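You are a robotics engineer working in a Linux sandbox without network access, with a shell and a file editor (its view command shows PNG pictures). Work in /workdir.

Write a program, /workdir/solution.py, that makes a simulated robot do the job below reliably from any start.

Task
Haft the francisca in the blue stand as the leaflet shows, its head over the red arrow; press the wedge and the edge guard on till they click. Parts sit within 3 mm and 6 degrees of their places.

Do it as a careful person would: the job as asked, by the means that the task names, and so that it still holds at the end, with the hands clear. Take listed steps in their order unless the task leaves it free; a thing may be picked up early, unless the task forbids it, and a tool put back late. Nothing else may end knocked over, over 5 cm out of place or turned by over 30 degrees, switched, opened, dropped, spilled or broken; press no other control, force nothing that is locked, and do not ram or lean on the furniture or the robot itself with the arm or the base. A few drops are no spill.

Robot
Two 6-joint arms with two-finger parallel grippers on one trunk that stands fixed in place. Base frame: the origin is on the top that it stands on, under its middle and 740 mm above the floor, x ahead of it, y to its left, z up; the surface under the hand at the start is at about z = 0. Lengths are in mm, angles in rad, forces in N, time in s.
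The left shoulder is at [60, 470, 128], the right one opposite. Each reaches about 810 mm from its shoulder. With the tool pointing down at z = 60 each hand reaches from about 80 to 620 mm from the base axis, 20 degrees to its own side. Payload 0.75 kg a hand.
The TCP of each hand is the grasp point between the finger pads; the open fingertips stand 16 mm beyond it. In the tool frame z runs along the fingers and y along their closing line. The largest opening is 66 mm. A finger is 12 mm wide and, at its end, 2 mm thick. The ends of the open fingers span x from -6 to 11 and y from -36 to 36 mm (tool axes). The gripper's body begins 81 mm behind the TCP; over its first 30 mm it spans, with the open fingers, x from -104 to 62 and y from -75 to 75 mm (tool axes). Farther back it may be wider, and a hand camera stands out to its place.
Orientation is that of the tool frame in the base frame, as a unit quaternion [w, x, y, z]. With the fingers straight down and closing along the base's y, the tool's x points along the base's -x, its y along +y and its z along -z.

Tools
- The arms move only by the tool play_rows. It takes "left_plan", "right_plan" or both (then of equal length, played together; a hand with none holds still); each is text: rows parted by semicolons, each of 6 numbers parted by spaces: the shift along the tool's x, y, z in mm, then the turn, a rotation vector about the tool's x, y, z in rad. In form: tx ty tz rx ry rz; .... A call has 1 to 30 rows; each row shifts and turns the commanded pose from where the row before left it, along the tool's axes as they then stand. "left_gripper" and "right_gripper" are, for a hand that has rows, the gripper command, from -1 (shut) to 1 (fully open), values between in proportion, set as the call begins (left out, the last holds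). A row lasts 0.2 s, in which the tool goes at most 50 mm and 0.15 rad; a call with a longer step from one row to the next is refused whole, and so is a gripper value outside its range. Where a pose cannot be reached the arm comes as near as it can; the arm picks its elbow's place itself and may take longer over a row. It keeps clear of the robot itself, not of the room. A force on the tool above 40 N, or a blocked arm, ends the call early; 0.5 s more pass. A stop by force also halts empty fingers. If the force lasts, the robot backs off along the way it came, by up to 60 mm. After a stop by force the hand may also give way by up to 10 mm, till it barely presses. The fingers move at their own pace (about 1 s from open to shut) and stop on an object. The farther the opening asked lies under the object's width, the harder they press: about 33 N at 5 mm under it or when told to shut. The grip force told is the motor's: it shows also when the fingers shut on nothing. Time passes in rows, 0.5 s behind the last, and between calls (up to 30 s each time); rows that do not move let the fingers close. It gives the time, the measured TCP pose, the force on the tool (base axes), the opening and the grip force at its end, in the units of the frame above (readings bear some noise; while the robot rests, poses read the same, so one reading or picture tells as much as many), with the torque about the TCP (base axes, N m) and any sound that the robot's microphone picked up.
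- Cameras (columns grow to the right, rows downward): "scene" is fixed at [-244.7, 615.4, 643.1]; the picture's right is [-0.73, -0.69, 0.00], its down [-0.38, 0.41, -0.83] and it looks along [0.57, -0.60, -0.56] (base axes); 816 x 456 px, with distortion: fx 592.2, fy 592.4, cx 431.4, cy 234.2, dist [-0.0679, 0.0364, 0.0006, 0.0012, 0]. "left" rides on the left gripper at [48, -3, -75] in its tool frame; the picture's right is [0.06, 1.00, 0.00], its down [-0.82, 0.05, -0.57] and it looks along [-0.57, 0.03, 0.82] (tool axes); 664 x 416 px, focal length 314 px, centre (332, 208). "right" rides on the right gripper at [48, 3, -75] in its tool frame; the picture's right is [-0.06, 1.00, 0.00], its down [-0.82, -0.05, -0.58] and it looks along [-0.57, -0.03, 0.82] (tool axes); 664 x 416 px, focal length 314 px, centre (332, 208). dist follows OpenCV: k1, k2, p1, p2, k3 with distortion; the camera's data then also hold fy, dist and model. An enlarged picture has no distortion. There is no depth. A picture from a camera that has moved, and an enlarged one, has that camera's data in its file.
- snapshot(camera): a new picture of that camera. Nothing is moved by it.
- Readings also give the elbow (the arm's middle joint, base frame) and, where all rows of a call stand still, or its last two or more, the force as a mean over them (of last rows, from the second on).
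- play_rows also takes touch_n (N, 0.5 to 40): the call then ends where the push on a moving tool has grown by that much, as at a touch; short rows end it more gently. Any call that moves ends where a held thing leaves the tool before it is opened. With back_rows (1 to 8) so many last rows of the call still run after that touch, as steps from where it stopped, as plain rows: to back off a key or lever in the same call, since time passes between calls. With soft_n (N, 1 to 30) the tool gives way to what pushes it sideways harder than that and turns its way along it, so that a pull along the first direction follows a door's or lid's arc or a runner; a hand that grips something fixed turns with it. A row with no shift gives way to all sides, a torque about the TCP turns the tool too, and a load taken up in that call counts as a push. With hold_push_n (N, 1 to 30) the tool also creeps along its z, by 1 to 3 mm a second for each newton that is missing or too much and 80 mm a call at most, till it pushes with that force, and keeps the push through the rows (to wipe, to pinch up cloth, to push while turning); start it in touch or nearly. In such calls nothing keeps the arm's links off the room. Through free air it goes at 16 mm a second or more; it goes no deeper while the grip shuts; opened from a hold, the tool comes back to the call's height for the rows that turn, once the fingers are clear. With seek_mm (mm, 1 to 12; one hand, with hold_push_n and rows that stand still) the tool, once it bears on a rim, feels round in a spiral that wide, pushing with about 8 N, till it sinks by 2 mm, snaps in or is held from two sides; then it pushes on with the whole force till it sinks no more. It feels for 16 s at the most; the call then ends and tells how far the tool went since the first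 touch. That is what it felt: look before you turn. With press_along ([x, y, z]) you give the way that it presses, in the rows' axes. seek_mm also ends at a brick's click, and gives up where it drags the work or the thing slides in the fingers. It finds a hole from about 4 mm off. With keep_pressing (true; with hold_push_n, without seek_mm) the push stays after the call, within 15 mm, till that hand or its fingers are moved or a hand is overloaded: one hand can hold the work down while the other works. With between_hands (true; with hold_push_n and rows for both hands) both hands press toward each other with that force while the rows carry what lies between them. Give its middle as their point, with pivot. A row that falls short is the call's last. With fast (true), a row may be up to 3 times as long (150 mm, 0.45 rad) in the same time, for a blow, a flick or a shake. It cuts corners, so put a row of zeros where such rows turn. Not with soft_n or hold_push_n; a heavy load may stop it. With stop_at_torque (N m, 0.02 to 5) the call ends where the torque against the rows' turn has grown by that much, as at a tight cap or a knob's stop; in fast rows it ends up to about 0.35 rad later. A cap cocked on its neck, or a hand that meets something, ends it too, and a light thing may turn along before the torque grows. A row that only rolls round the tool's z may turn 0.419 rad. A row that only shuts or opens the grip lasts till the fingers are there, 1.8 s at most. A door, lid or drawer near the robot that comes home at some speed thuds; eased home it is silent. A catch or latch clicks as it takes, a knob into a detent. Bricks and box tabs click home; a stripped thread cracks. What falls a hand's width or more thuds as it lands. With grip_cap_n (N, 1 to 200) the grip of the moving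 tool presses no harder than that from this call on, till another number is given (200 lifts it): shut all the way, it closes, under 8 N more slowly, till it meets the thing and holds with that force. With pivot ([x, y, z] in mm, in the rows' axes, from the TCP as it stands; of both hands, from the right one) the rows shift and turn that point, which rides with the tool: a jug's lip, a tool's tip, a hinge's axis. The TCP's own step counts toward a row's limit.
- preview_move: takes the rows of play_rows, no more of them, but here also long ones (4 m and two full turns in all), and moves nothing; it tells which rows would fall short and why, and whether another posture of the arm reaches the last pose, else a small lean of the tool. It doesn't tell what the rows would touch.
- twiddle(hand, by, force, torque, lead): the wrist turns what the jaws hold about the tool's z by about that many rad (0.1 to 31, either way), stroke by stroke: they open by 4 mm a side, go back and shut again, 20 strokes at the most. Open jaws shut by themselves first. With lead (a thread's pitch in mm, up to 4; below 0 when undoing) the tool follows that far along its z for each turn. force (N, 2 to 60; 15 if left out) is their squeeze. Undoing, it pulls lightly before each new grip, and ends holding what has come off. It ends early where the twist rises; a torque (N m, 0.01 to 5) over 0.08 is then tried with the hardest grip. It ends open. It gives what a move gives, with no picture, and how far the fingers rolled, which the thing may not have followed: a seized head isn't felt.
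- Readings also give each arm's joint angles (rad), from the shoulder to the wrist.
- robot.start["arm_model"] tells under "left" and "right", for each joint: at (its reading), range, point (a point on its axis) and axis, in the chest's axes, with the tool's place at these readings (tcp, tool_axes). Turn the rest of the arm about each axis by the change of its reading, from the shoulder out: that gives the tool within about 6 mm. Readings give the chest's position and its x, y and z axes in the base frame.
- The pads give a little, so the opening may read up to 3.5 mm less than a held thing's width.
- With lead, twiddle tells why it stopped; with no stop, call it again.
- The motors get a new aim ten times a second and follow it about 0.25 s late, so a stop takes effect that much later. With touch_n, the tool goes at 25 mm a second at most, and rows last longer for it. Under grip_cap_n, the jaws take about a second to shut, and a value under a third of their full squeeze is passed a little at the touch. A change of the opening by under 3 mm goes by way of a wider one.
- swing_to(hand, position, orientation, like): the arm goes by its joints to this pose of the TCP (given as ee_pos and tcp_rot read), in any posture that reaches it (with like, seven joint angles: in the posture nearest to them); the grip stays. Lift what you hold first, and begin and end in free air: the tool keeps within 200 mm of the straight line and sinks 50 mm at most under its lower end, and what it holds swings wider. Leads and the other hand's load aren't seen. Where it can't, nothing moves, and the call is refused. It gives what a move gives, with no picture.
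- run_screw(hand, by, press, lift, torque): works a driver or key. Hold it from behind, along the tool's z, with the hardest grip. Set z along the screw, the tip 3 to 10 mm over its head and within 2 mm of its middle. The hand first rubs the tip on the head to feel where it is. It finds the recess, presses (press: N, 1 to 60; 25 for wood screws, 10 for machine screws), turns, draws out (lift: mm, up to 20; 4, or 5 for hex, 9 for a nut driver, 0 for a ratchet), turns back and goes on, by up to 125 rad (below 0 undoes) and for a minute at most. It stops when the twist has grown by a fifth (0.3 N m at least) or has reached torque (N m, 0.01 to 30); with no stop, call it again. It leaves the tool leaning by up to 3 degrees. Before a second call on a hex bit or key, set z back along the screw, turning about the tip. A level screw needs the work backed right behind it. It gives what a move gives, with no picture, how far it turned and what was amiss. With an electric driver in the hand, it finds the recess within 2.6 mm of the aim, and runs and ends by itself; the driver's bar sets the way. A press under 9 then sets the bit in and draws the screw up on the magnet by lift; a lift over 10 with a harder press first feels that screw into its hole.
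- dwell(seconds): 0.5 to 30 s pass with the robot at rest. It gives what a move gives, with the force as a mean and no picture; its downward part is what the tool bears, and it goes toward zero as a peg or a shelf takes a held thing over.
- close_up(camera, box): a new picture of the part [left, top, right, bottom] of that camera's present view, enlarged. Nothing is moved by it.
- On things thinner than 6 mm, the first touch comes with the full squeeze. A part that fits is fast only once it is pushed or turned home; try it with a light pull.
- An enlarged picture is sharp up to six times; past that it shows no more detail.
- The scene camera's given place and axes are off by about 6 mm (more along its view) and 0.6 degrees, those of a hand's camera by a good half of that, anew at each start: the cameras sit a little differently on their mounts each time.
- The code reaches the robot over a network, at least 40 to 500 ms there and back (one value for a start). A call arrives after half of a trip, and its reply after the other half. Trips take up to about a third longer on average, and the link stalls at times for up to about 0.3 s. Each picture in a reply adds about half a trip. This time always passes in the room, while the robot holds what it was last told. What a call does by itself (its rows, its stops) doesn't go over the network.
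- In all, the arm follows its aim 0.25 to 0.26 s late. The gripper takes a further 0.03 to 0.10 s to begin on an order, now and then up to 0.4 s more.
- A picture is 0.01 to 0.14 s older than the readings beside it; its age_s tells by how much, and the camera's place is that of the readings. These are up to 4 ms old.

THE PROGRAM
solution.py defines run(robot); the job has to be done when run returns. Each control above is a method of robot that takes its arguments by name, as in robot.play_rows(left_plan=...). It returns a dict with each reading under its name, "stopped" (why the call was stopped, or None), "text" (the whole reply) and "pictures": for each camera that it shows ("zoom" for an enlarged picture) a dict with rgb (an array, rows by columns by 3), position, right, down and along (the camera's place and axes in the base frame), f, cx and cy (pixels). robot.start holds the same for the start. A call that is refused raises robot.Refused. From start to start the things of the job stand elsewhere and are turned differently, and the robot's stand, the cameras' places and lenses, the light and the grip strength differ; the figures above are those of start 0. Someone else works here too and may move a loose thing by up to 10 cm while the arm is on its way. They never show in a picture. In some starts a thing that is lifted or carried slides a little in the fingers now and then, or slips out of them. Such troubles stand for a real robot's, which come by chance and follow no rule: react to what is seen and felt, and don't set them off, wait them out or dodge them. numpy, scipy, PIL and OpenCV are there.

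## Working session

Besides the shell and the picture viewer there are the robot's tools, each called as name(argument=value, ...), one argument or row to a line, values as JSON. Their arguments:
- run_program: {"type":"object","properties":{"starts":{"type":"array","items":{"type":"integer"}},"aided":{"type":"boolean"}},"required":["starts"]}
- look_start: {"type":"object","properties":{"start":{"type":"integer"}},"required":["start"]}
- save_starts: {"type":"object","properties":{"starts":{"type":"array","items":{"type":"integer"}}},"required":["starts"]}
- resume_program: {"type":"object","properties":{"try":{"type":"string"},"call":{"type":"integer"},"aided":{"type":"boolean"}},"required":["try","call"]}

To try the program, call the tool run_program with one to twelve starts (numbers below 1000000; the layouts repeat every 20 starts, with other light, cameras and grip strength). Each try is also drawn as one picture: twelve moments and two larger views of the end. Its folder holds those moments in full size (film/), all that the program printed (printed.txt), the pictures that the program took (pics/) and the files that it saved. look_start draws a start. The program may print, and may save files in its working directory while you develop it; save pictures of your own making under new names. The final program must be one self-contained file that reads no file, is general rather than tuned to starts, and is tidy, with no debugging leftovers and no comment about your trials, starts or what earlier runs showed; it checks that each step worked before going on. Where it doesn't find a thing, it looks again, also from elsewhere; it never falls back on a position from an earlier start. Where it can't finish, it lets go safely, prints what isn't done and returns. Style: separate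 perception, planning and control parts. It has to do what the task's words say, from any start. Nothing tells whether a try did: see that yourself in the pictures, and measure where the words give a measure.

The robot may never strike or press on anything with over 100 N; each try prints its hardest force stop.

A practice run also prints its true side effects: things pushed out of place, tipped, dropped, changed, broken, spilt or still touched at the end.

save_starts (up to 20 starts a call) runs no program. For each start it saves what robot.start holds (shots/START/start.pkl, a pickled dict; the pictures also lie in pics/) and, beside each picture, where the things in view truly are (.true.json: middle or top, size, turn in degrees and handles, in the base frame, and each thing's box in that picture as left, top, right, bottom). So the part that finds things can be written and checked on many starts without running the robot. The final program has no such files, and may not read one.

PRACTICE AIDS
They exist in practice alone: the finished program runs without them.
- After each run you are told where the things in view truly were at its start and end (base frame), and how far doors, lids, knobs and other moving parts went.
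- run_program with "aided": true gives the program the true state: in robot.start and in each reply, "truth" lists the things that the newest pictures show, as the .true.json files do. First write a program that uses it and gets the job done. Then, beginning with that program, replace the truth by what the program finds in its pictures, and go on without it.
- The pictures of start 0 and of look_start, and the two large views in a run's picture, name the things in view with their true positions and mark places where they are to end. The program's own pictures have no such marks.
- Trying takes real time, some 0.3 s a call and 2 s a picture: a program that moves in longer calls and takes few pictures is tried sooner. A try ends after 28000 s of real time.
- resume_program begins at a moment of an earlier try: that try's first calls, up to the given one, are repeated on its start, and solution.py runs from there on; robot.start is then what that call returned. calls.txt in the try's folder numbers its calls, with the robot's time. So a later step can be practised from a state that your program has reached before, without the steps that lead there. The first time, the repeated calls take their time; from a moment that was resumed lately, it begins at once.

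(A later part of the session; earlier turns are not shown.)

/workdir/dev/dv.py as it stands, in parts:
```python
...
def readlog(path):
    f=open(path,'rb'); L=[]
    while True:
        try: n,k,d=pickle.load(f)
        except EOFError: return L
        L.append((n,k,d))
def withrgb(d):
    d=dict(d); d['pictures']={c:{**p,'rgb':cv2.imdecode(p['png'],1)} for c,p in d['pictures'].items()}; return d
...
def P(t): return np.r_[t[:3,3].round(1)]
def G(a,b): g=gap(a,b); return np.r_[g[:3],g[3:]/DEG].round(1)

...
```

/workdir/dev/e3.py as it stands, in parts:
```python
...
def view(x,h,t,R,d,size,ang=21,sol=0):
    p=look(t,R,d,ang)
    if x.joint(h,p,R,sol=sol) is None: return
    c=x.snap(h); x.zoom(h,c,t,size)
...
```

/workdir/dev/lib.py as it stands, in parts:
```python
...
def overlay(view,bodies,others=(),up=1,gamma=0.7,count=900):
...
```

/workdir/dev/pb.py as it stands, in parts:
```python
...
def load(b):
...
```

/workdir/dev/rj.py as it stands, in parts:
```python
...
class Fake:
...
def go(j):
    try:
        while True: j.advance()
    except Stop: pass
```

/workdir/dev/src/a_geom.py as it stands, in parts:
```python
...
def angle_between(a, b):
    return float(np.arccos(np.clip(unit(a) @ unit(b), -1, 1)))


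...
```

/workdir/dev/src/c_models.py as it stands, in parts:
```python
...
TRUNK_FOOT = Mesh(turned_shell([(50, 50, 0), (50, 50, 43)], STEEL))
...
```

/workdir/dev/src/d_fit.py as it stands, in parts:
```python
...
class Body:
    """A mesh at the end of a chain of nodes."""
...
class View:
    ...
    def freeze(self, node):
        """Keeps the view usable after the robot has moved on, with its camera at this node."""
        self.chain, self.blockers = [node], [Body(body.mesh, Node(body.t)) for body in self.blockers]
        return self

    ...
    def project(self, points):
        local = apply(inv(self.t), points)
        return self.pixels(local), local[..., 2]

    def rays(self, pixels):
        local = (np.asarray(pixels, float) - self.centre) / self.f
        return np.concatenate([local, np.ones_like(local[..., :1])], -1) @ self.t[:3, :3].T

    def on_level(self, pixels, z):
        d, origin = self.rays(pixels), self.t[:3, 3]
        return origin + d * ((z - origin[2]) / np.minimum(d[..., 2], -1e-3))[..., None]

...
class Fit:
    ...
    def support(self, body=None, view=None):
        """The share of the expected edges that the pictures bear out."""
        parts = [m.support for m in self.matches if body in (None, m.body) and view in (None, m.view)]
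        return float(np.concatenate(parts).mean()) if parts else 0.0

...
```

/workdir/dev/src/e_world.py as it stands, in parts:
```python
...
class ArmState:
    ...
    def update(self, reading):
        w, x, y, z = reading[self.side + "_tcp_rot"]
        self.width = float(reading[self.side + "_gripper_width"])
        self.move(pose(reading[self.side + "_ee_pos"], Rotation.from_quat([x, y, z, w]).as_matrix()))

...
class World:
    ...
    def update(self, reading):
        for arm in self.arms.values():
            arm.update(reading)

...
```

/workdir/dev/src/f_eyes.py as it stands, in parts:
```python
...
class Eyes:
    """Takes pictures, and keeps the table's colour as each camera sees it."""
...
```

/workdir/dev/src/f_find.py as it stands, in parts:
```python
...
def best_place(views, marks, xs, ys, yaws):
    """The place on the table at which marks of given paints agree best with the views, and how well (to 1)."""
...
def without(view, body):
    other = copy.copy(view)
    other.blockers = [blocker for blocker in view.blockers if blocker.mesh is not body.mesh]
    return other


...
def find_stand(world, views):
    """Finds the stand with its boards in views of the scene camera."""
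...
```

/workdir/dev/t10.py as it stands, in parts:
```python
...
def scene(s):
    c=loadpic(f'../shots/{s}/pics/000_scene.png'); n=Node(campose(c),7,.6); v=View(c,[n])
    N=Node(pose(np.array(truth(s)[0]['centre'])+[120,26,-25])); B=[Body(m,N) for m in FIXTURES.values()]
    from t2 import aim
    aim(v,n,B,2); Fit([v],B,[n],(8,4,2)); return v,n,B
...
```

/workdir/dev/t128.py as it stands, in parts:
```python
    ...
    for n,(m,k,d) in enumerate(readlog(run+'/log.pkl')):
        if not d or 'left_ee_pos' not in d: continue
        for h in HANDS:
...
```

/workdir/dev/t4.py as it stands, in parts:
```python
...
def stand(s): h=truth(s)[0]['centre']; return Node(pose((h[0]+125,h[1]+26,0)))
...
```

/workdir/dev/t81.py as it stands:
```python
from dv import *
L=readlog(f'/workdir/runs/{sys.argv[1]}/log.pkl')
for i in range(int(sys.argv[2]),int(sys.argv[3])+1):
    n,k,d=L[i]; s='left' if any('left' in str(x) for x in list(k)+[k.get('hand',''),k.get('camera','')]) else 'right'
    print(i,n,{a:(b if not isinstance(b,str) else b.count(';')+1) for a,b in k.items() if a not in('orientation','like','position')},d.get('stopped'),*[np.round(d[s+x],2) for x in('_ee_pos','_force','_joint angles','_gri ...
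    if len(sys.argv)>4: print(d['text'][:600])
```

View /workdir/pics/a.png

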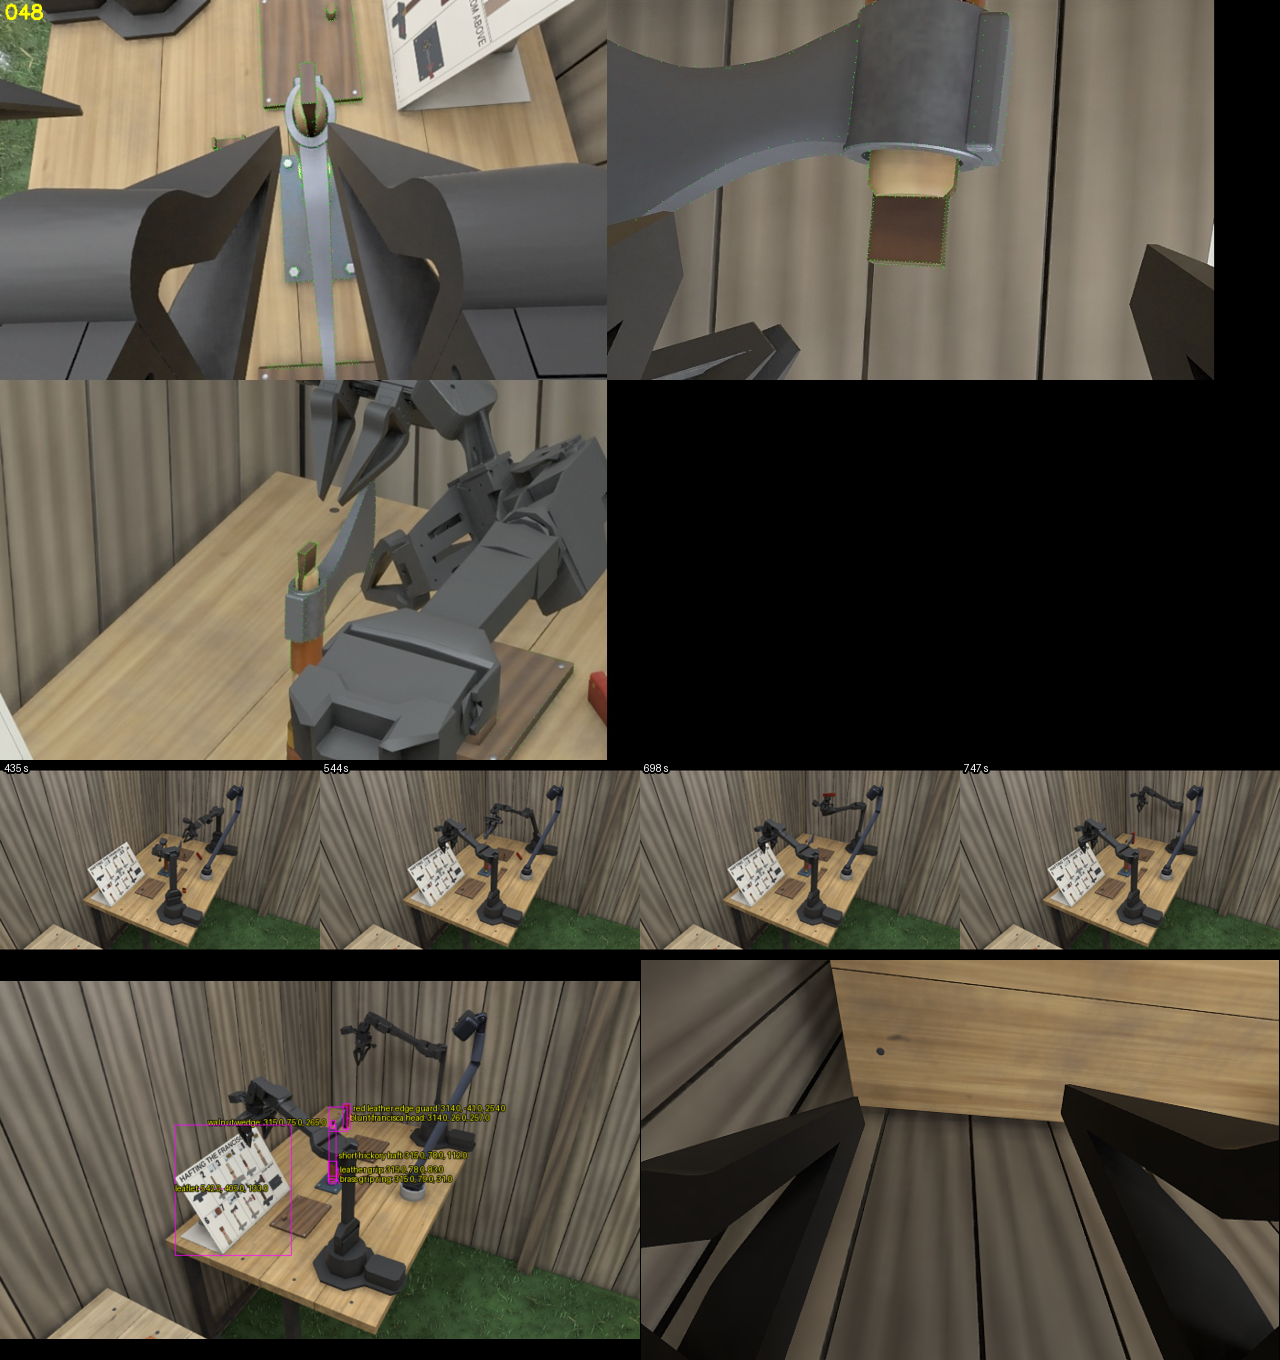

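run_program(
  starts=[324,327,335,336,338,339,341,344],
  aided=true,
)

```text
start 324: the program ran to its end; ended at 734 s after 386 calls; force stops 0; side effects: none; picture: runs/062_start324/film.png
truly, at the start (base frame, mm): short hickory haft middle [145.0, 4.0, 25.0], turned 0.0 degrees; brass grip ring middle [367.0, -36.0, 7.0], turned -82.0 degrees; leather grip middle [448.0, 18.0, 45.0], turned -118.0 degrees; brass grip ring middle [353.0, 249.0, 14.0], turned -84.0 degrees; copper collar middle [356.0, -93.0, 14.0], turned 52.0 degrees; blunt francisca head middle [300.0, -274.0, 73.0], turned 91.0 degrees; walnut wedge middle [214.0, -225.0, 32.0], turned -90.0 degrees; red leather edge guard middle [240.0, -391.0, 22.0], turned 68.0 degrees; leaflet middle [490.0, 281.0, 133.0], turned -90.0 degrees
truly, at the end (base frame, mm): short hickory haft middle [265.0, 28.0, 112.0], turned 90.0 degrees; brass grip ring middle [265.0, 27.0, 135.0], turned -91.0 degrees; leather grip middle [265.0, 28.0, 83.0], turned -90.0 degrees; brass grip ring middle [265.0, 29.0, 31.0], turned -89.0 degrees; copper collar middle [265.0, 26.0, 205.0], turned -92.0 degrees; blunt francisca head middle [264.0, -24.0, 257.0], turned 85.0 degrees; walnut wedge middle [265.0, 25.0, 265.0], turned -92.0 degrees; red leather edge guard middle [263.0, -91.0, 254.0], turned 82.0 degrees; leaflet middle [490.0, 281.0, 133.0], turned -90.0 degrees
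The francisca is hafted.
calls 386 real 536 cpu 115

start 327: the program ran to its end; ended at 793 s after 426 calls; force stops 0; side effects: none; picture: runs/062_start327/film.png
truly, at the start (base frame, mm): short hickory haft middle [95.0, -46.0, 25.0], turned 0.0 degrees; brass grip ring middle [88.0, 324.0, 7.0], turned -33.0 degrees; leather grip middle [63.0, 252.0, 45.0], turned -164.0 degrees; brass grip ring middle [213.0, 202.0, 17.0], turned 115.0 degrees; copper collar middle [238.0, -89.0, 22.0], turned 146.0 degrees; blunt francisca head middle [250.0, -324.0, 73.0], turned 91.0 degrees; walnut wedge middle [164.0, -275.0, 32.0], turned -90.0 degrees; red leather edge guard middle [204.0, -207.0, 14.0], turned 6.0 degrees; leaflet middle [410.0, 190.0, 133.0], turned -97.0 degrees
truly, at the end (base frame, mm): short hickory haft middle [215.0, -22.0, 112.0], turned 90.0 degrees; brass grip ring middle [215.0, -21.0, 31.0], turned 89.0 degrees; leather grip middle [215.0, -22.0, 83.0], turned -89.0 degrees; brass grip ring middle [215.0, -23.0, 135.0], turned 89.0 degrees; copper collar middle [215.0, -24.0, 205.0], turned 90.0 degrees; blunt francisca head middle [216.0, -74.0, 257.0], turned 97.0 degrees; walnut wedge middle [215.0, -25.0, 265.0], turned 90.0 degrees; red leather edge guard middle [216.0, -141.0, 254.0], turned 104.0 degrees; leaflet middle [410.0, 190.0, 133.0], turned -97.0 degrees
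Trouble: the ring is not where it was thought to be
The francisca is hafted.
calls 426 real 560 cpu 126

start 335: the program ran to its end; ended at 50 s after 36 calls; force stops 0; side effects: none; picture: runs/062_start335/film.png
truly, at the start (base frame, mm): short hickory haft middle [145.0, 54.0, 25.0], turned 0.0 degrees; brass grip ring middle [12.0, 293.0, 7.0], turned 109.0 degrees; leather grip middle [307.0, 72.0, 53.0], turned 50.0 degrees; brass grip ring middle [316.0, 174.0, 7.0], turned 97.0 degrees; copper collar middle [204.0, 95.0, 19.0], turned -142.0 degrees; blunt francisca head middle [300.0, -224.0, 73.0], turned 91.0 degrees; walnut wedge middle [215.0, -175.0, 32.0], turned -90.0 degrees; red leather edge guard middle [420.0, -78.0, 14.0], turned -65.0 degrees; leaflet middle [481.0, 216.0, 133.0], turned -86.0 degrees
truly, at the end (base frame, mm): short hickory haft middle [145.0, 54.0, 25.0], turned 0.0 degrees; brass grip ring middle [12.0, 293.0, 7.0], turned 109.0 degrees; leather grip middle [307.0, 72.0, 53.0], turned 50.0 degrees; brass grip ring middle [316.0, 174.0, 7.0], turned 97.0 degrees; copper collar middle [204.0, 95.0, 19.0], turned -142.0 degrees; blunt francisca head middle [300.0, -224.0, 73.0], turned 91.0 degrees; walnut wedge middle [215.0, -175.0, 32.0], turned -90.0 degrees; red leather edge guard middle [420.0, -78.0, 14.0], turned -65.0 degrees; leaflet middle [481.0, 216.0, 133.0], turned -86.0 degrees
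Trouble: the left hand's camera does not find the stand
Trouble: the left arm was stopped: out of reach
Trouble: the left arm was stopped: out of reach
Trouble: the left arm was stopped: out of reach
Trouble: the left arm was stopped: out of reach
Trouble: the left arm was stopped: out of reach
Not done: haft, ring, grip, ring, collar, head, wedge, guard
calls 36 real 38 cpu 5

start 336: the program ran to its end; ended at 848 s after 426 calls; force stops 0; side effects: none; picture: runs/062_start336/film.png
truly, at the start (base frame, mm): short hickory haft middle [95.0, -46.0, 25.0], turned 0.0 degrees; brass grip ring middle [318.0, -5.0, 7.0], turned 105.0 degrees; leather grip middle [196.0, 389.0, 15.0], turned 174.0 degrees; brass grip ring middle [172.0, 64.0, 7.0], turned 58.0 degrees; copper collar middle [136.0, -117.0, 12.0], turned -88.0 degrees; blunt francisca head middle [250.0, -324.0, 73.0], turned 91.0 degrees; walnut wedge middle [165.0, -275.0, 32.0], turned -90.0 degrees; red leather edge guard middle [397.0, -88.0, 14.0], turned -66.0 degrees; leaflet middle [430.0, 292.0, 133.0], turned -81.0 degrees
truly, at the end (base frame, mm): short hickory haft middle [215.0, -22.0, 112.0], turned -90.0 degrees; brass grip ring middle [215.0, -20.0, 31.0], turned 91.0 degrees; leather grip middle [215.0, -22.0, 83.0], turned -91.0 degrees; brass grip ring middle [215.0, -23.0, 135.0], turned 89.0 degrees; copper collar middle [215.0, -23.0, 205.0], turned -91.0 degrees; blunt francisca head middle [214.0, -74.0, 257.0], turned 83.0 degrees; walnut wedge middle [215.0, -25.0, 265.0], turned 89.0 degrees; red leather edge guard middle [212.0, -141.0, 254.0], turned -95.0 degrees; leaflet middle [430.0, 292.0, 133.0], turned -81.0 degrees
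Trouble: the guard is not where it was thought to be
Trouble: the right arm was stopped: stopped in row 10 (right hand): the held thing left the tool; the commanded pose is now the measured one
The francisca is hafted.
calls 426 real 572 cpu 128

start 338: the program ran to its end; ended at 725 s after 416 calls; force stops 0; side effects: none; picture: runs/062_start338/film.png
truly, at the start (base frame, mm): short hickory haft middle [195.0, 4.0, 25.0], turned 0.0 degrees; brass grip ring middle [332.0, 358.0, 17.0], turned -122.0 degrees; leather grip middle [339.0, 140.0, 24.0], turned 13.0 degrees; brass grip ring middle [84.0, 237.0, 7.0], turned -70.0 degrees; copper collar middle [374.0, 176.0, 24.0], turned -147.0 degrees; blunt francisca head middle [350.0, -274.0, 73.0], turned 91.0 degrees; walnut wedge middle [264.0, -225.0, 32.0], turned -90.0 degrees; red leather edge guard middle [338.0, -455.0, 14.0], turned 177.0 degrees; leaflet middle [554.0, 250.0, 133.0], turned -90.0 degrees
truly, at the end (base frame, mm): short hickory haft middle [315.0, 28.0, 112.0], turned 90.0 degrees; copper collar middle [315.0, 26.0, 205.0], turned -91.0 degrees; blunt francisca head middle [315.0, -24.0, 257.0], turned 86.0 degrees; walnut wedge middle [315.0, 25.0, 265.0], turned -91.0 degrees; red leather edge guard middle [314.0, -91.0, 254.0], turned -89.0 degrees; leaflet middle [554.0, 250.0, 133.0], turned -90.0 degrees
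Trouble: the grip is not where it was thought to be
The francisca is hafted.
calls 416 real 513 cpu 110

start 339: the program ran to its end; ended at 1446 s after 628 calls; force stops 0; side effects: none; picture: runs/062_start339/film.png
truly, at the start (base frame, mm): short hickory haft middle [245.0, 54.0, 25.0], turned 0.0 degrees; brass grip ring middle [529.0, -10.0, 7.0], turned 50.0 degrees; leather grip middle [322.0, 231.0, 55.0], turned -155.0 degrees; brass grip ring middle [139.0, 289.0, 7.0], turned -80.0 degrees; copper collar middle [187.0, 113.0, 14.0], turned 95.0 degrees; blunt francisca head middle [400.0, -224.0, 73.0], turned 91.0 degrees; walnut wedge middle [315.0, -175.0, 32.0], turned -90.0 degrees; red leather edge guard middle [246.0, -295.0, 8.0], turned 113.0 degrees; leaflet middle [546.0, 380.0, 133.0], turned -92.0 degrees
truly, at the end (base frame, mm): short hickory haft middle [366.0, 78.0, 112.0], turned 88.0 degrees; brass grip ring middle [366.0, 78.0, 135.0], turned 88.0 degrees; leather grip middle [366.0, 78.0, 83.0], turned 90.0 degrees; brass grip ring middle [366.0, 79.0, 31.0], turned 89.0 degrees; copper collar middle [366.0, 77.0, 205.0], turned 90.0 degrees; blunt francisca head middle [366.0, 27.0, 257.0], turned 102.0 degrees; walnut wedge middle [367.0, 76.0, 265.0], turned -92.0 degrees; red leather edge guard middle [366.0, -40.0, 254.0], turned 125.0 degrees; leaflet middle [546.0, 380.0, 133.0], turned -92.0 degrees
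Trouble: the guard catches on its way in
Trouble: the guard does not lie in the fingers as it should
The francisca is hafted.
calls 628 real 868 cpu 149

start 341: the program ran to its end; ended at 2242 s after 795 calls; force stops 0; side effects: none; picture: runs/062_start341/film.png
truly, at the start (base frame, mm): short hickory haft middle [245.0, 4.0, 25.0], turned 0.0 degrees; brass grip ring middle [486.0, 27.0, 7.0], turned 13.0 degrees; leather grip middle [311.0, 241.0, 55.0], turned -40.0 degrees; brass grip ring middle [473.0, 345.0, 7.0], turned 144.0 degrees; copper collar middle [417.0, 129.0, 14.0], turned 43.0 degrees; blunt francisca head middle [400.0, -274.0, 73.0], turned 91.0 degrees; walnut wedge middle [314.0, -225.0, 32.0], turned -90.0 degrees; red leather edge guard middle [442.0, -46.0, 19.0], turned -24.0 degrees; leaflet middle [614.0, 290.0, 133.0], turned -90.0 degrees
truly, at the end (base frame, mm): short hickory haft middle [365.0, 30.0, 112.0], turned 90.0 degrees; brass grip ring middle [365.0, 29.0, 31.0], turned -89.0 degrees; leather grip middle [365.0, 30.0, 83.0], turned -90.0 degrees; brass grip ring middle [365.0, 29.0, 135.0], turned 92.0 degrees; copper collar middle [365.0, 29.0, 205.0], turned 91.0 degrees; blunt francisca head middle [105.0, 136.0, 72.0], turned -6.0 degrees; walnut wedge middle [314.0, -225.0, 32.0], turned -90.0 degrees; red leather edge guard middle [125.0, -142.0, 14.0], turned 0.0 degrees; leaflet middle [614.0, 290.0, 133.0], turned -90.0 degrees
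Trouble: the left arm was stopped: stopped in row 10 (left hand): the held thing left the tool; the commanded pose is now the measured one
Trouble: the head does not lie in the fingers as it should
Trouble: the head does not lie in the fingers as it should
Trouble: the head cannot be made out in the fingers
Trouble: the head cannot be made out in the fingers
Trouble: cannot find the head
Trouble: cannot find the head
Trouble: cannot find the head
Trouble: cannot find the head
Trouble: cannot find the head
Not done: head, wedge, guard
calls 795 real 1393 cpu 536

start 344: the program ran to its end; ended at 689 s after 390 calls; force stops 0; side effects: none; picture: runs/062_start344/film.png
truly, at the start (base frame, mm): short hickory haft middle [145.0, 4.0, 25.0], turned 0.0 degrees; brass grip ring middle [367.0, -36.0, 7.0], turned -82.0 degrees; leather grip middle [448.0, 18.0, 45.0], turned -118.0 degrees; brass grip ring middle [353.0, 249.0, 14.0], turned -84.0 degrees; copper collar middle [356.0, -93.0, 14.0], turned 52.0 degrees; blunt francisca head middle [300.0, -274.0, 73.0], turned 91.0 degrees; walnut wedge middle [214.0, -225.0, 32.0], turned -90.0 degrees; red leather edge guard middle [240.0, -391.0, 22.0], turned 68.0 degrees; leaflet middle [490.0, 281.0, 133.0], turned -90.0 degrees
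truly, at the end (base frame, mm): short hickory haft middle [265.0, 28.0, 112.0], turned 90.0 degrees; brass grip ring middle [265.0, 28.0, 135.0], turned -93.0 degrees; leather grip middle [265.0, 29.0, 83.0], turned -90.0 degrees; brass grip ring middle [265.0, 29.0, 31.0], turned -91.0 degrees; copper collar middle [265.0, 26.0, 205.0], turned -92.0 degrees; blunt francisca head middle [264.0, -24.0, 257.0], turned 90.0 degrees; walnut wedge middle [265.0, 25.0, 265.0], turned -89.0 degrees; red leather edge guard middle [264.0, -91.0, 254.0], turned 98.0 degrees; leaflet middle [490.0, 281.0, 133.0], turned -90.0 degrees
The francisca is hafted.
calls 390 real 515 cpu 110
```

```bash
cd /workdir/dev; cut -c1-150 /workdir/runs/062_start335/dev.txt | head -30; python t81.py 062_start335 3 32 | cut -c1-190
```

```text
cwd /workdir/runs/062_start335 layout 15 drops []
STATE 1 call 3
  travel left [425. 407. 349.] err 1.5 call 9
  travel right [ 426. -407.  352.] err 2.4 call 10
  travel left [278.  95. 252.] err 0.3 call 13
  locate left False [-0.  0.  0. -0. -0.  0.]
  travel left [170.  69. 213.] err 1.7 call 15
  locate left False [ 0.  0.  0.  0.  0. -0.]
  travel left [344. 225. 184.] err 0.2 call 17
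  locate left False [0. 0. 0. 0. 0. 0.]
  travel left [300. 226. 261.] err 0.8 call 19
  locate left False [-0.  0.  0. -0.  0.  0.]
  !! TROUBLE the left hand's camera does not find the stand call 20
STATE 2 call 20
  !! TROUBLE the left arm was stopped: out of reach call 22
STATE 3 call 22
  !! TROUBLE the left arm was stopped: out of reach call 25
STATE 4 call 25
  !! TROUBLE the left arm was stopped: out of reach call 28
STATE 5 call 28
  !! TROUBLE the left arm was stopped: out of reach call 31
STATE 6 call 31
  !! TROUBLE the left arm was stopped: out of reach call 34
  travel left [425. 405. 351.] err 1.1 call 36
3 snapshot {'camera': 1} None
4 snapshot {'camera': 1} None
5 swing_to {'hand': 1} None [320.6 149.9 248. ] [-4.   4.5 -3.4] [0.89 0.21 0.   1.24 0.   1.72 0.88] 66.2
6 play_rows {'left_plan': 5} None [313.4 157.7 335.2] [-7.2  9.2 -9.6] [0.89 0.27 0.   0.84 0.   2.05 0.88] 66.2
7 swing_to {'hand': 1} None [338.  -94.  187.6] [-5.4 -8.1 -4.2] [0.93 0.4  0.   1.14 0.   1.62 0.92] 66.0
8 play_rows {'right_plan': 8} None [ 302.4 -141.6  335.6] [ -7.4 -10.1 -11.2] [0.93 0.31 0.   0.78 0.   2.09 0.92] 66.0
9 play_rows {'left_plan': 10} None [425.2 406.7 349.2] [ 9.7 -2.7  8.1] [ 0.17  0.    0.    1.16 -0.    1.8  -0.  ] 66.2
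10 play_rows {'right_plan': 11} None [ 425.7 -407.   351.6] [9.8 3.3 7.4] [ 0.17  0.01  0.    1.14 -0.    1.82  0.  ] 66.0
11 snapshot {'camera': 1} None
12 snapshot {'camera': 1} None
13 play_rows {'left_plan': 13} None [277.7  95.4 252. ] [-6.2 11.6 -6.5] [ 1.04  0.34  0.    1.03 -0.    1.86 -0.  ] 66.2
14 snapshot {'camera': 1} None
15 play_rows {'left_plan': 10} None [170.5  68.7 212.9] [  2.8 -10.4   2.6] [ 1.41  0.11  0.    1.51 -0.24  1.42  1.17] 66.2
16 snapshot {'camera': 1} None
17 play_rows {'left_plan': 17} None [343.8 225.2 183.5] [ 6.9 -5.5  0.3] [ 0.5  -0.04  0.    1.84  0.44  1.23 -1.37] 66.2
18 snapshot {'camera': 1} None
19 play_rows {'left_plan': 12} None [300.3 226.5 261.2] [-5.6  7.3 -5. ] [ 0.83  0.12  0.    1.33 -0.07  1.94 -0.24] 66.2
20 snapshot {'camera': 1} None
21 snapshot {'camera': 1} None
22 play_rows {'left_plan': 5} None [299.2 226.4 328. ] [-7.4  8.  -7.7] [ 0.83  0.18  0.    1.02 -0.07  2.19 -0.26] 66.2
23 snapshot {'camera': 1} None
24 swing_to {'hand': 1} None [299.3 226.4 328.1] [-0.5  1.8 -1.9] [ 0.83  0.18  0.    1.02 -0.07  2.19 -0.26] 66.2
25 play_rows {'left_plan': 3} None [299.3 226.4 328.2] [-1.5  1.7 -2.2] [ 0.83  0.18  0.    1.02 -0.07  2.19 -0.26] 66.2
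26 snapshot {'camera': 1} None
27 swing_to {'hand': 1} None [299.4 226.4 328.2] [ 1.4 -1.2  0.2] [ 0.83  0.18  0.    1.02 -0.07  2.19 -0.26] 66.2
28 play_rows {'left_plan': 3} None [299.4 226.4 328.2] [ 0.1 -1.5  0.7] [ 0.83  0.18  0.    1.02 -0.07  2.19 -0.26] 66.2
29 snapshot {'camera': 1} None
30 swing_to {'hand': 1} None [299.4 226.4 328.3] [ 0.5 -1.7  1.1] [ 0.83  0.18  0.    1.02 -0.07  2.19 -0.26] 66.2
31 play_rows {'left_plan': 3} None [299.4 226.4 328.3] [ 0.3 -1.6  1.2] [ 0.83  0.18  0.    1.02 -0.07  2.19 -0.26] 66.2
32 snapshot {'camera': 1} None
```

```bash
cd /workdir/dev; cat src/f_eyes.py; cat > t135.py <<'E'
"""replays a run from its very start"""
from rj import *
def job0(run,upto):
    run=glob.glob(f'/workdir/runs/{run}*')[0]; L=readlog(run+'/log.pkl'); r=Fake(L,0,None,upto); r.start=withrgb(L[0][2]); j=Job(r); j.r=r; return j
if __name__=='__main__':
    j=job0(sys.argv[1],int(sys.argv[2])); ims=[]; lh=Eyes.locate_hand; fs=lib.find_leaflet
    def f(e,s,v):
        ims.append(overlay(v,e.world.fixtures,e.world.fixtures,count=300)); return lh(e,s,v)
    def g(w,vs):
        x=fs(w,vs); print('stand',P(w.stand.t),np.arctan2(w.stand.t[1,0],w.stand.t[0,0])/DEG,'cam',G(w.scene.prior,w.scene.t)); ims.append(cv2.resize(overlay(without(vs[-1],w.trunk),w.fixtures+[Body(TRUNK_FOOT)],w.fixtures,count=300),(664*2,416*2-90))); return x
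    Eyes.locate_hand=f; lib.find_leaflet=g
    try: go(j)
    except Trouble as e: print(e)
    cv2.imwrite('/workdir/pics/a.png',np.vstack([ims[0],np.hstack(ims[1:3])])[:,:,::-1])
E
python t135.py 062_start335 20
```

```text
# ======================================================================================
# Perception: taking pictures and measuring in them
# ======================================================================================

class Eyes:
    """Takes pictures, and keeps the table's colour as each camera sees it."""

    SPOTS = spread(0, 500, -440, 440, 0, 26, 45)

    def __init__(self, robot, world):
        self.robot, self.world, self.samples = robot, world, {camera: np.zeros((0, 3)) for camera in (*HANDS, "scene")}

    def chain(self, camera):
        arm = self.world.arms.get(camera)
        return [arm.node, arm.mount] if arm else [self.world.scene]

    def view(self, camera, picture=None):
        picture = picture or self.robot.snapshot(camera=camera)["pictures"][camera]
        arm = self.world.arms.get(camera)
        if arm:
            arm.move(camera_pose(picture) @ inv(arm.told_mount))
        view = View(picture, self.chain(camera), self.world.blockers(camera))
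        if len(self.samples[camera]) < 2500:
            spots = self.SPOTS[self.world.ground(self.SPOTS) == 0]
            u, v = np.rint(view.project(spots[view.shows(spots)])[0]).astype(int).T
            self.samples[camera] = np.vstack([self.samples[camera], colours(view.smooth[v, u])])
        view.table = np.median(self.samples[camera], 0) if len(self.samples[camera]) else np.zeros(3)
        return view

    def zoom(self, camera, points, border=15.0):
        """An enlarged view of these points with a border (mm) round them."""
        lens = self.robot.start["pictures"][camera]
        size = np.array(lens["rgb"].shape[1::-1])
        local = apply(inv(chain_pose(self.chain(camera))), points)
        pixels = local[:, :2] / np.maximum(local[:, 2:], 10) * lens["f"] + [lens["cx"], lens["cy"]]
        span = np.ptp(pixels, axis=0) + 2 * border * lens["f"] / max(local[:, 2].mean(), 10)
        half = size / 2 * np.clip((span / size).max(), 1 / 5, 1)
        middle = np.clip((pixels.min(0) + pixels.max(0)) / 2, half, size - half)
        corners = [int(v) for v in (*(middle - half), *(middle + half))]
        return self.view(camera, self.robot.close_up(camera=camera, box=corners)["pictures"]["zoom"])

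    def learn(self, fit):
        """Takes what a fit says of the hands into their calibration."""
        for arm in self.world.arms.values():
            if arm.node in fit.free:
                arm.calibration.learn(arm.node, arm.q, fit.covariance(arm.node))

    def find_mount(self, side, view):
        """Finds how a hand's camera sits from where its finger tips show."""
        arm = self.world.arms[side]
        shift, _, _ = best_shift(view, arm.tips, 30)
        arm.mount.t = step(arm.mount.t, np.r_[-shift / view.f * 80, 0, 0, 0, 0])
        Fit([view], arm.tips, [arm.mount], (4, 2, 1))

    def locate_hand(self, side, view):
        """Finds a hand's true pose from the fixtures in its camera's view, and tells whether that worked."""
        arm, fixtures = self.world.arms[side], self.world.fixtures
        doubt = arm.doubt
        for span in ([3 * doubt] if doubt > 0.6 * DEG else []) + [2 * DEG]:
            rolls = np.arange(-span, span, 1.5 * DEG) if span > 2 * DEG else [0.0]
            shift, roll, _ = best_shift(view, fixtures, view.f * span * 1.1, rolls, self.world.known_parts())
            turn = view.t[:3, :3] @ [shift[1] / view.f, -shift[0] / view.f, -roll]
            arm.node.t = turned(arm.node.t, turn, view.t[:3, 3])
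        fit = Fit([view], fixtures, [arm.node], (10, 5, 2.5, 1.5), self.world.known_parts())
        good = fit.support() > 0.45 and fit.seen() > 100
        if good:
            self.learn(fit)
        arm.calibration.node(arm.node, arm.q)
        return good

    def measure(self, views, bodies, nodes):
        """Fits the bodies, the fixtures and the first view's fingers, with these nodes and the cameras free to move."""
        cameras = list(dict.fromkeys(view.chain[0] for view in views))
        tips = [tip for arm in self.world.arms.values() if arm.node is cameras[0] and views[1:] for tip in arm.tips]
        return Fit(views, bodies + self.world.fixtures + tips, cameras + nodes, (5, 3, 1.5, 1), self.world.known_parts())


def blind_line(fit, views, part, bases, point, way):
    """The line, across a part's way in, along which the views do not tell how it stands to its bases; else None."""
    info, flat = 0.02 * np.eye(3), np.eye(3) - np.outer(way, way)
    for view in views:
        if min(fit.found(view, [part], point, 120), fit.found(view, bases, point, 70)) > 25:
            sight = unit(point - view.t[:3, 3])
            info += np.eye(3) - np.outer(sight, sight)
    spreads, lines = np.linalg.eigh(flat @ np.linalg.inv(info) @ flat)
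    return lines[:, -1] if spreads[-1] > 5 else None
stand [341.1  39.7   0. ] -0.21497823275989533 cam [ 36.6 -53.5  12.9  -0.    0.5   0.3]
the left hand's camera does not find the stand
```

View /workdir/pics/a.png

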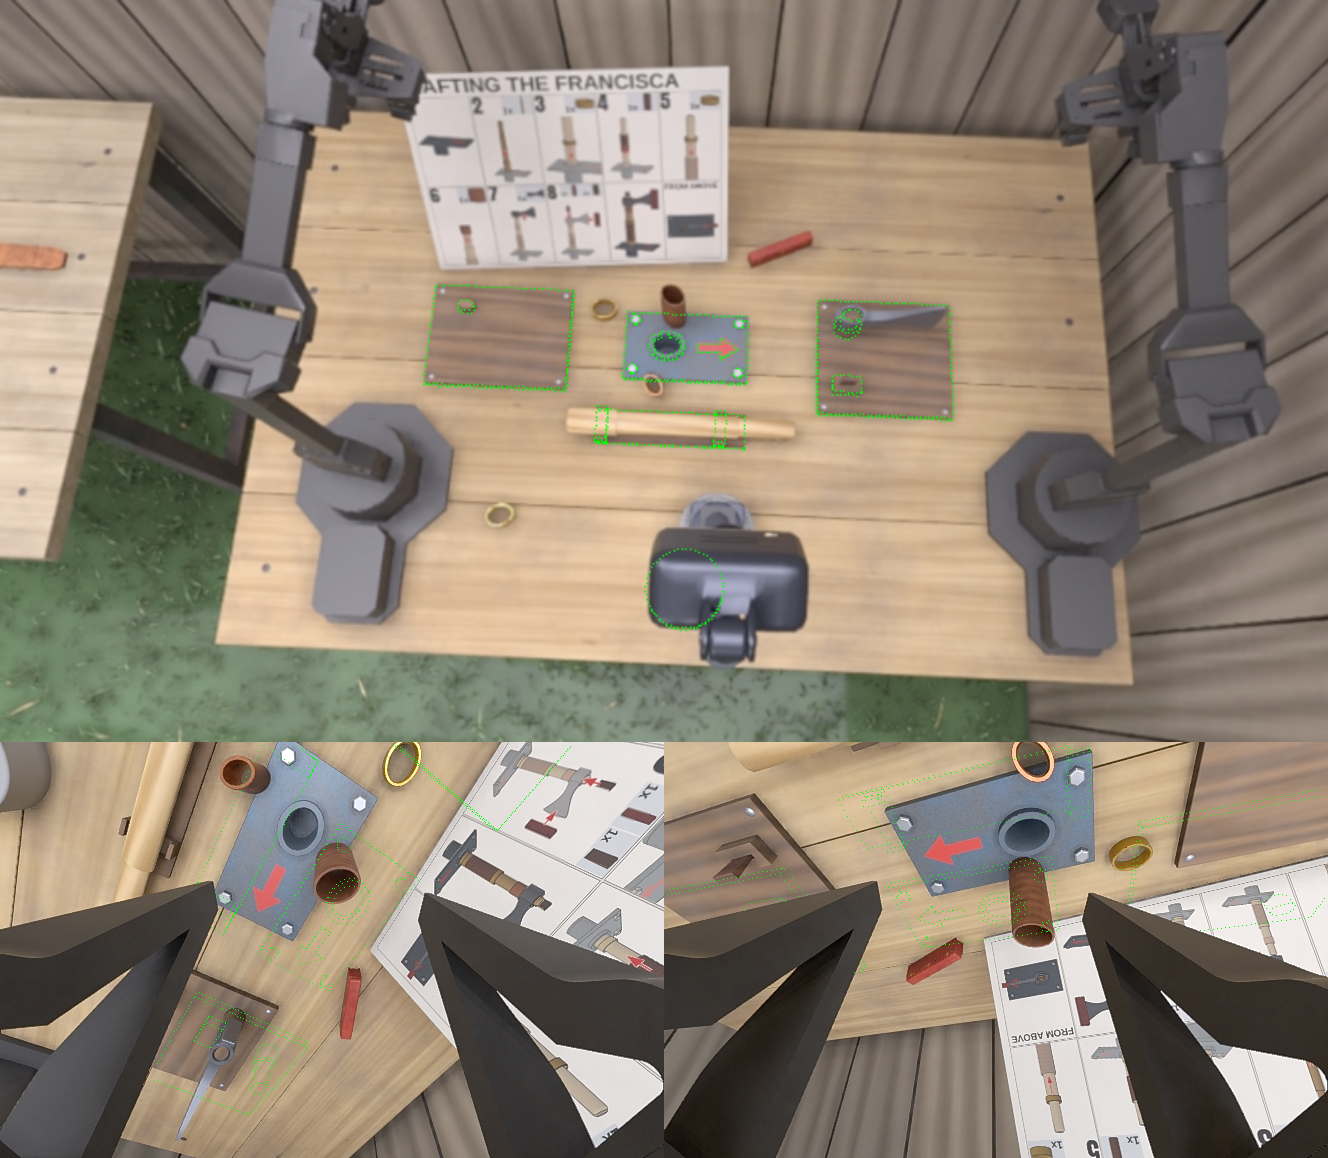

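```bash
cd /workdir/dev; grep -n -A4 "^TRUNK\|^ARM_BASES" src/c_models.py | cut -c1-160; grep -n -A22 "    def support" src/d_fit.py; cat > t136.py <<'E'
"""collects the first scene views of all logged starts"""
from t135 import *
out={}
class Got(BaseException): pass
def grab(w,vs): raise Got(w,vs)
lib.find_stand=grab
for d in sorted(glob.glob('/workdir/runs/0*'))[::-1]:
    s=int(d.split('start')[1])
    if s in out or not os.path.exists(d+'/log.pkl'): continue
    try:
        L=readlog(d+'/log.pkl')
        if L[1][0]!='dwell': continue
        idx=[i for i,x in enumerate(L[:16]) if x[0]=='snapshot' and x[1].get('camera')=='scene']
        st=withrgb(L[0][2]); w=World(L[1][2],st['pictures']); vs=[]
        e=Eyes(None,w)
        for i in idx[:2]:
            w.update([x[2] for x in L[:i] if 'left_ee_pos' in x[2]][-1]); vs.append(e.view('scene',withrgb(L[i][2])['pictures']['scene']).freeze(w.scene))
        if len(vs)==2: pickle.dump((w,vs),open('/tmp/sv%d.pkl'%s,'wb')); out[s]=1
    except Exception as x: print(d,repr(x)[:80])
print(len(out))
E
time python t136.py | tail -5; du -shc /tmp/sv*.pkl | tail -1; df -h /tmp /workdir | cat
```

```text
160:TRUNK = [rod(50, 50, 0, 44), Solid(-36, 36, -36, 36, 44, 100, 15), rod(24, 24, 0, 700, POLE)]
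161:ARM_BASES = [solid.moved(pose(SHOULDER[hand] * [1, 1, 0])) for hand in HANDS
162-             for solid in (rod(107, 107, 0, 6), rod(72, 72, 0, 80), Solid(-205, 0, -60, 60, 0, 58))]
163-
164-
165-def keep_outs(margin):
--
181:TRUNK_MESH = Mesh(*(solid.shell() for solid in TRUNK + ARM_BASES))
182:TRUNK_FOOT = Mesh(turned_shell([(50, 50, 0), (50, 50, 43)], STEEL))
183-OPEN, SHUT = 66.0, 1.0
184-PAD = np.array([3.5, 0.0, 8.0])
259:    def support(self, body=None, view=None):
260-        """The share of the expected edges that the pictures bear out."""
261-        parts = [m.support for m in self.matches if body in (None, m.body) and view in (None, m.view)]
262-        return float(np.concatenate(parts).mean()) if parts else 0.0
263-
264-    def seen(self, body=None, view=None):
265-        return sum(m.count for m in self.matches if body in (None, m.body) and view in (None, m.view))
266-
267-    def found(self, view, bodies, point, radius):
268-        """The length of these bodies' edges near a point that a view bears out."""
269-        return sum((m.support * m.lengths)[np.linalg.norm(apply(view.t, m.points) - point, axis=1) < radius].sum()
270-                   for m in self.matches if m.view is view and m.body in bodies)
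271-
272-    def covariance(self, node):
273-        k = 6 * self.free.index(node)
274-        return np.linalg.inv(self.info)[k:k + 6, k:k + 6]
275-
276-
277-def direction_bins(normals, roll=0.0):
278-    return np.rint((np.arctan2(normals[:, 1], normals[:, 0]) + roll) * 8 / np.pi).astype(int) % 8
279-
280-
281-def edge_maps(view, shrink):
/workdir/runs/005_start19 ValueError('too many values to unpack (expected 3)')
/workdir/runs/004_start17 ValueError('too many values to unpack (expected 3)')
/workdir/runs/003_start2 ValueError('too many values to unpack (expected 3)')
/workdir/runs/003_start19 ValueError('too many values to unpack (expected 3)')
67
779M	total
Filesystem      Size  Used Avail Use% Mounted on
/dev/vda        252G   18G   64G  22% /
/dev/vda        252G   18G   64G  22% /
real	0m11.875s
user	0m15.142s
sys	0m2.811s
```

```bash
cd /workdir/dev; sed -n 157,159p src/c_models.py; sed -n 165,173p src/c_models.py; cat > t137.py <<'E'
from dv import *
import lib
ST=dict(enumerate([(315,-20),(365,30),(315,80),(265,-20),(265,30),(365,30),(315,-20),(215,-20),(215,-20),(265,30),(215,-20),(315,80),(265,30),(315,-20),(365,-20),(265,80),(215,-20),(315,80),(315,30),(365,80)]))
S=sorted(int(f[7:-4]) for f in glob.glob('/tmp/sv*.pkl'))[int(sys.argv[1])::2]
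for s in S:
    w,vs=pickle.load(open('/tmp/sv%d.pkl'%s,'rb')); bare=[without(v,w.trunk) for v in vs]; eye=w.scene.t[:3,3].copy()
    sc,t=best_place(bare, FOOT_MARKS, range(-60, 61, 3), range(-60, 61, 3), [np.arctan2(eye[1], eye[0])])
    ok=find_stand(w,vs); e1=w.stand.t[:2,3]-ST[s%20]; f=Fit(bare,[Body(TRUNK_FOOT)],[],(3,)); px=vs[-1].project(np.array([w.stand.t[:3,3],np.zeros(3)]))[0]
    w.scene.t=w.scene.prior; e0=vs[-1].on_level(px[0],0)[:2]-ST[s%20]
    print('%3d'%s,int(ok),eye.round().astype(int),'raw %2.0f foot %2.0f'%(np.linalg.norm(e0),np.linalg.norm(e1)),'turn %.1f'%(angle_between(vs[-1].rays(px[1]),-eye)/DEG),'sup %.2f col %.2f'%(f.support(),sc),flush=True)
E
time (python t137.py 0 > /tmp/a.txt & python t137.py 1 > /tmp/b.txt; wait); cat /tmp/a.txt /tmp/b.txt | sed 's/  */ /g' | awk '{print $(NF-8), $0}' | sort -n | cut -d' ' -f2- | tail -45
```

```text
WALLS = [Solid(368, 1500, -1500, 1500, 0, 1500), Solid(-1200, 1500, -1500, -648, 0, 1500),
         Solid(-1200, 1500, 645, 1500, 0, 1500)]
POLE = pose((-3, 0, 103), rot_y(-19 * DEG))
def keep_outs(margin):
    """Where the robot refuses to go for fear of meeting itself."""
    return [rod(55 + margin / 2, 55 + margin / 2, 0, 50), Solid(-400, 70, -130, 130, 400, 1000, 60, POLE),
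            *(rod(103 + margin, 103 + margin, 0, 95, pose(SHOULDER[hand] * [1, 1, 0])) for hand in HANDS)]


WIDE_KEEP_OUTS, TIGHT_KEEP_OUTS = keep_outs(15), keep_outs(0)

UPPER_ARM_SOLIDS = [Solid(-32, 32, -50, 50, -45, 70), Solid(-18, 18, -19, 19, 70, 250), Solid(-22, 75, -38, 38, 250, 322)]
 78 1 [-116 857 1064] raw 10 foot 3 turn 0.4 sup 0.56 col 0.89
 79 1 [-160 -347 889] raw 10 foot 1 turn 0.3 sup 0.64 col 0.85
322 1 [-303 690 1139] raw 10 foot 1 turn 0.4 sup 0.65 col 0.89
327 1 [-434 -577 656] raw 10 foot 1 turn 0.4 sup 0.65 col 0.70
239 1 [-114 516 922] raw 11 foot 5 turn 0.5 sup 0.65 col 0.89
246 1 [-296 -441 889] raw 11 foot 2 turn 0.5 sup 0.55 col 0.80
248 1 [-148 -553 858] raw 11 foot 1 turn 0.5 sup 0.69 col 0.73
252 1 [-334 666 693] raw 11 foot 1 turn 0.4 sup 0.60 col 0.89
262 1 [-226 -290 889] raw 11 foot 3 turn 0.5 sup 0.58 col 0.85
274 1 [-141 421 875] raw 11 foot 0 turn 0.6 sup 0.64 col 0.88
276 1 [-234 469 841] raw 11 foot 0 turn 0.5 sup 0.56 col 0.89
287 1 [-168 543 822] raw 12 foot 1 turn 0.5 sup 0.67 col 0.89
 71 1 [-200 -509 711] raw 13 foot 3 turn 0.5 sup 0.66 col 0.71
 91 1 [-462 895 870] raw 13 foot 1 turn 0.2 sup 0.67 col 0.89
279 1 [-336 -449 667] raw 13 foot 2 turn 0.5 sup 0.55 col 0.80
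317 1 [-408 1454 1097] raw 13 foot 3 turn 0.4 sup 0.60 col 0.89
253 1 [-296 611 1116] raw 14 foot 1 turn 0.5 sup 0.57 col 0.88
295 1 [-157 -358 834] raw 14 foot 0 turn 0.8 sup 0.61 col 0.80
240 1 [-338 -609 706] raw 15 foot 1 turn 0.6 sup 0.57 col 0.78
267 1 [-238 666 1159] raw 15 foot 2 turn 0.6 sup 0.65 col 0.89
282 1 [-669 1241 962] raw 15 foot 1 turn 0.5 sup 0.64 col 0.89
338 1 [-261 1024 776] raw 15 foot 0 turn 0.6 sup 0.69 col 0.89
243 1 [-24 533 906] raw 16 foot 1 turn 0.6 sup 0.61 col 0.89
259 1 [-277 832 1082] raw 16 foot 1 turn 0.6 sup 0.60 col 0.89
146 1 [-433 -579 1184] raw 17 foot 2 turn 0.6 sup 0.59 col 0.84
244 1 [-280 -561 762] raw 17 foot 3 turn 0.8 sup 0.64 col 0.71
344 1 [-350 -570 692] raw 17 foot 1 turn 0.4 sup 0.58 col 0.72
257 1 [-142 654 917] raw 18 foot 2 turn 0.6 sup 0.59 col 0.89
281 1 [ 1 821 603] raw 18 foot 2 turn 0.4 sup 0.71 col 0.89
341 1 [-252 -565 645] raw 18 foot 2 turn 0.7 sup 0.70 col 0.71
 74 1 [-649 798 1314] raw 19 foot 2 turn 0.5 sup 0.51 col 0.89
261 1 [-711 1003 1145] raw 19 foot 0 turn 0.5 sup 0.58 col 0.89
251 1 [-131 548 878] raw 20 foot 1 turn 1.2 sup 0.57 col 0.89
270 1 [-984 959 1013] raw 20 foot 3 turn 0.4 sup 0.63 col 0.89
335 1 [-177 17 1302] raw 20 foot 86 turn 3.1 sup 0.29 col 0.48
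284 1 [-525 879 1415] raw 21 foot 2 turn 0.7 sup 0.48 col 0.89
258 1 [-133 15 1424] raw 22 foot 4 turn 0.7 sup 0.40 col 0.49
312 1 [-436 1020 798] raw 22 foot 3 turn 0.6 sup 0.66 col 0.89
339 1 [-104 333 1380] raw 22 foot 7 turn 0.8 sup 0.56 col 0.88
275 1 [-1336 1839 1468] raw 23 foot 7 turn 0.3 sup 0.46 col 0.87
 49 1 [-474 1234 1248] raw 24 foot 0 turn 0.5 sup 0.58 col 0.89
 46 1 [-403 946 950] raw 25 foot 3 turn 0.7 sup 0.56 col 0.89
296 1 [-423 625 1094] raw 26 foot 1 turn 0.7 sup 0.56 col 0.89
324 1 [-554 817 828] raw 33 foot 2 turn 0.8 sup 0.66 col 0.89
263 1 [-1027 1464 1295] raw 42 foot 4 turn 0.7 sup 0.52 col 0.89
real	1m57.578s
user	3m39.629s
sys	0m3.739s
```

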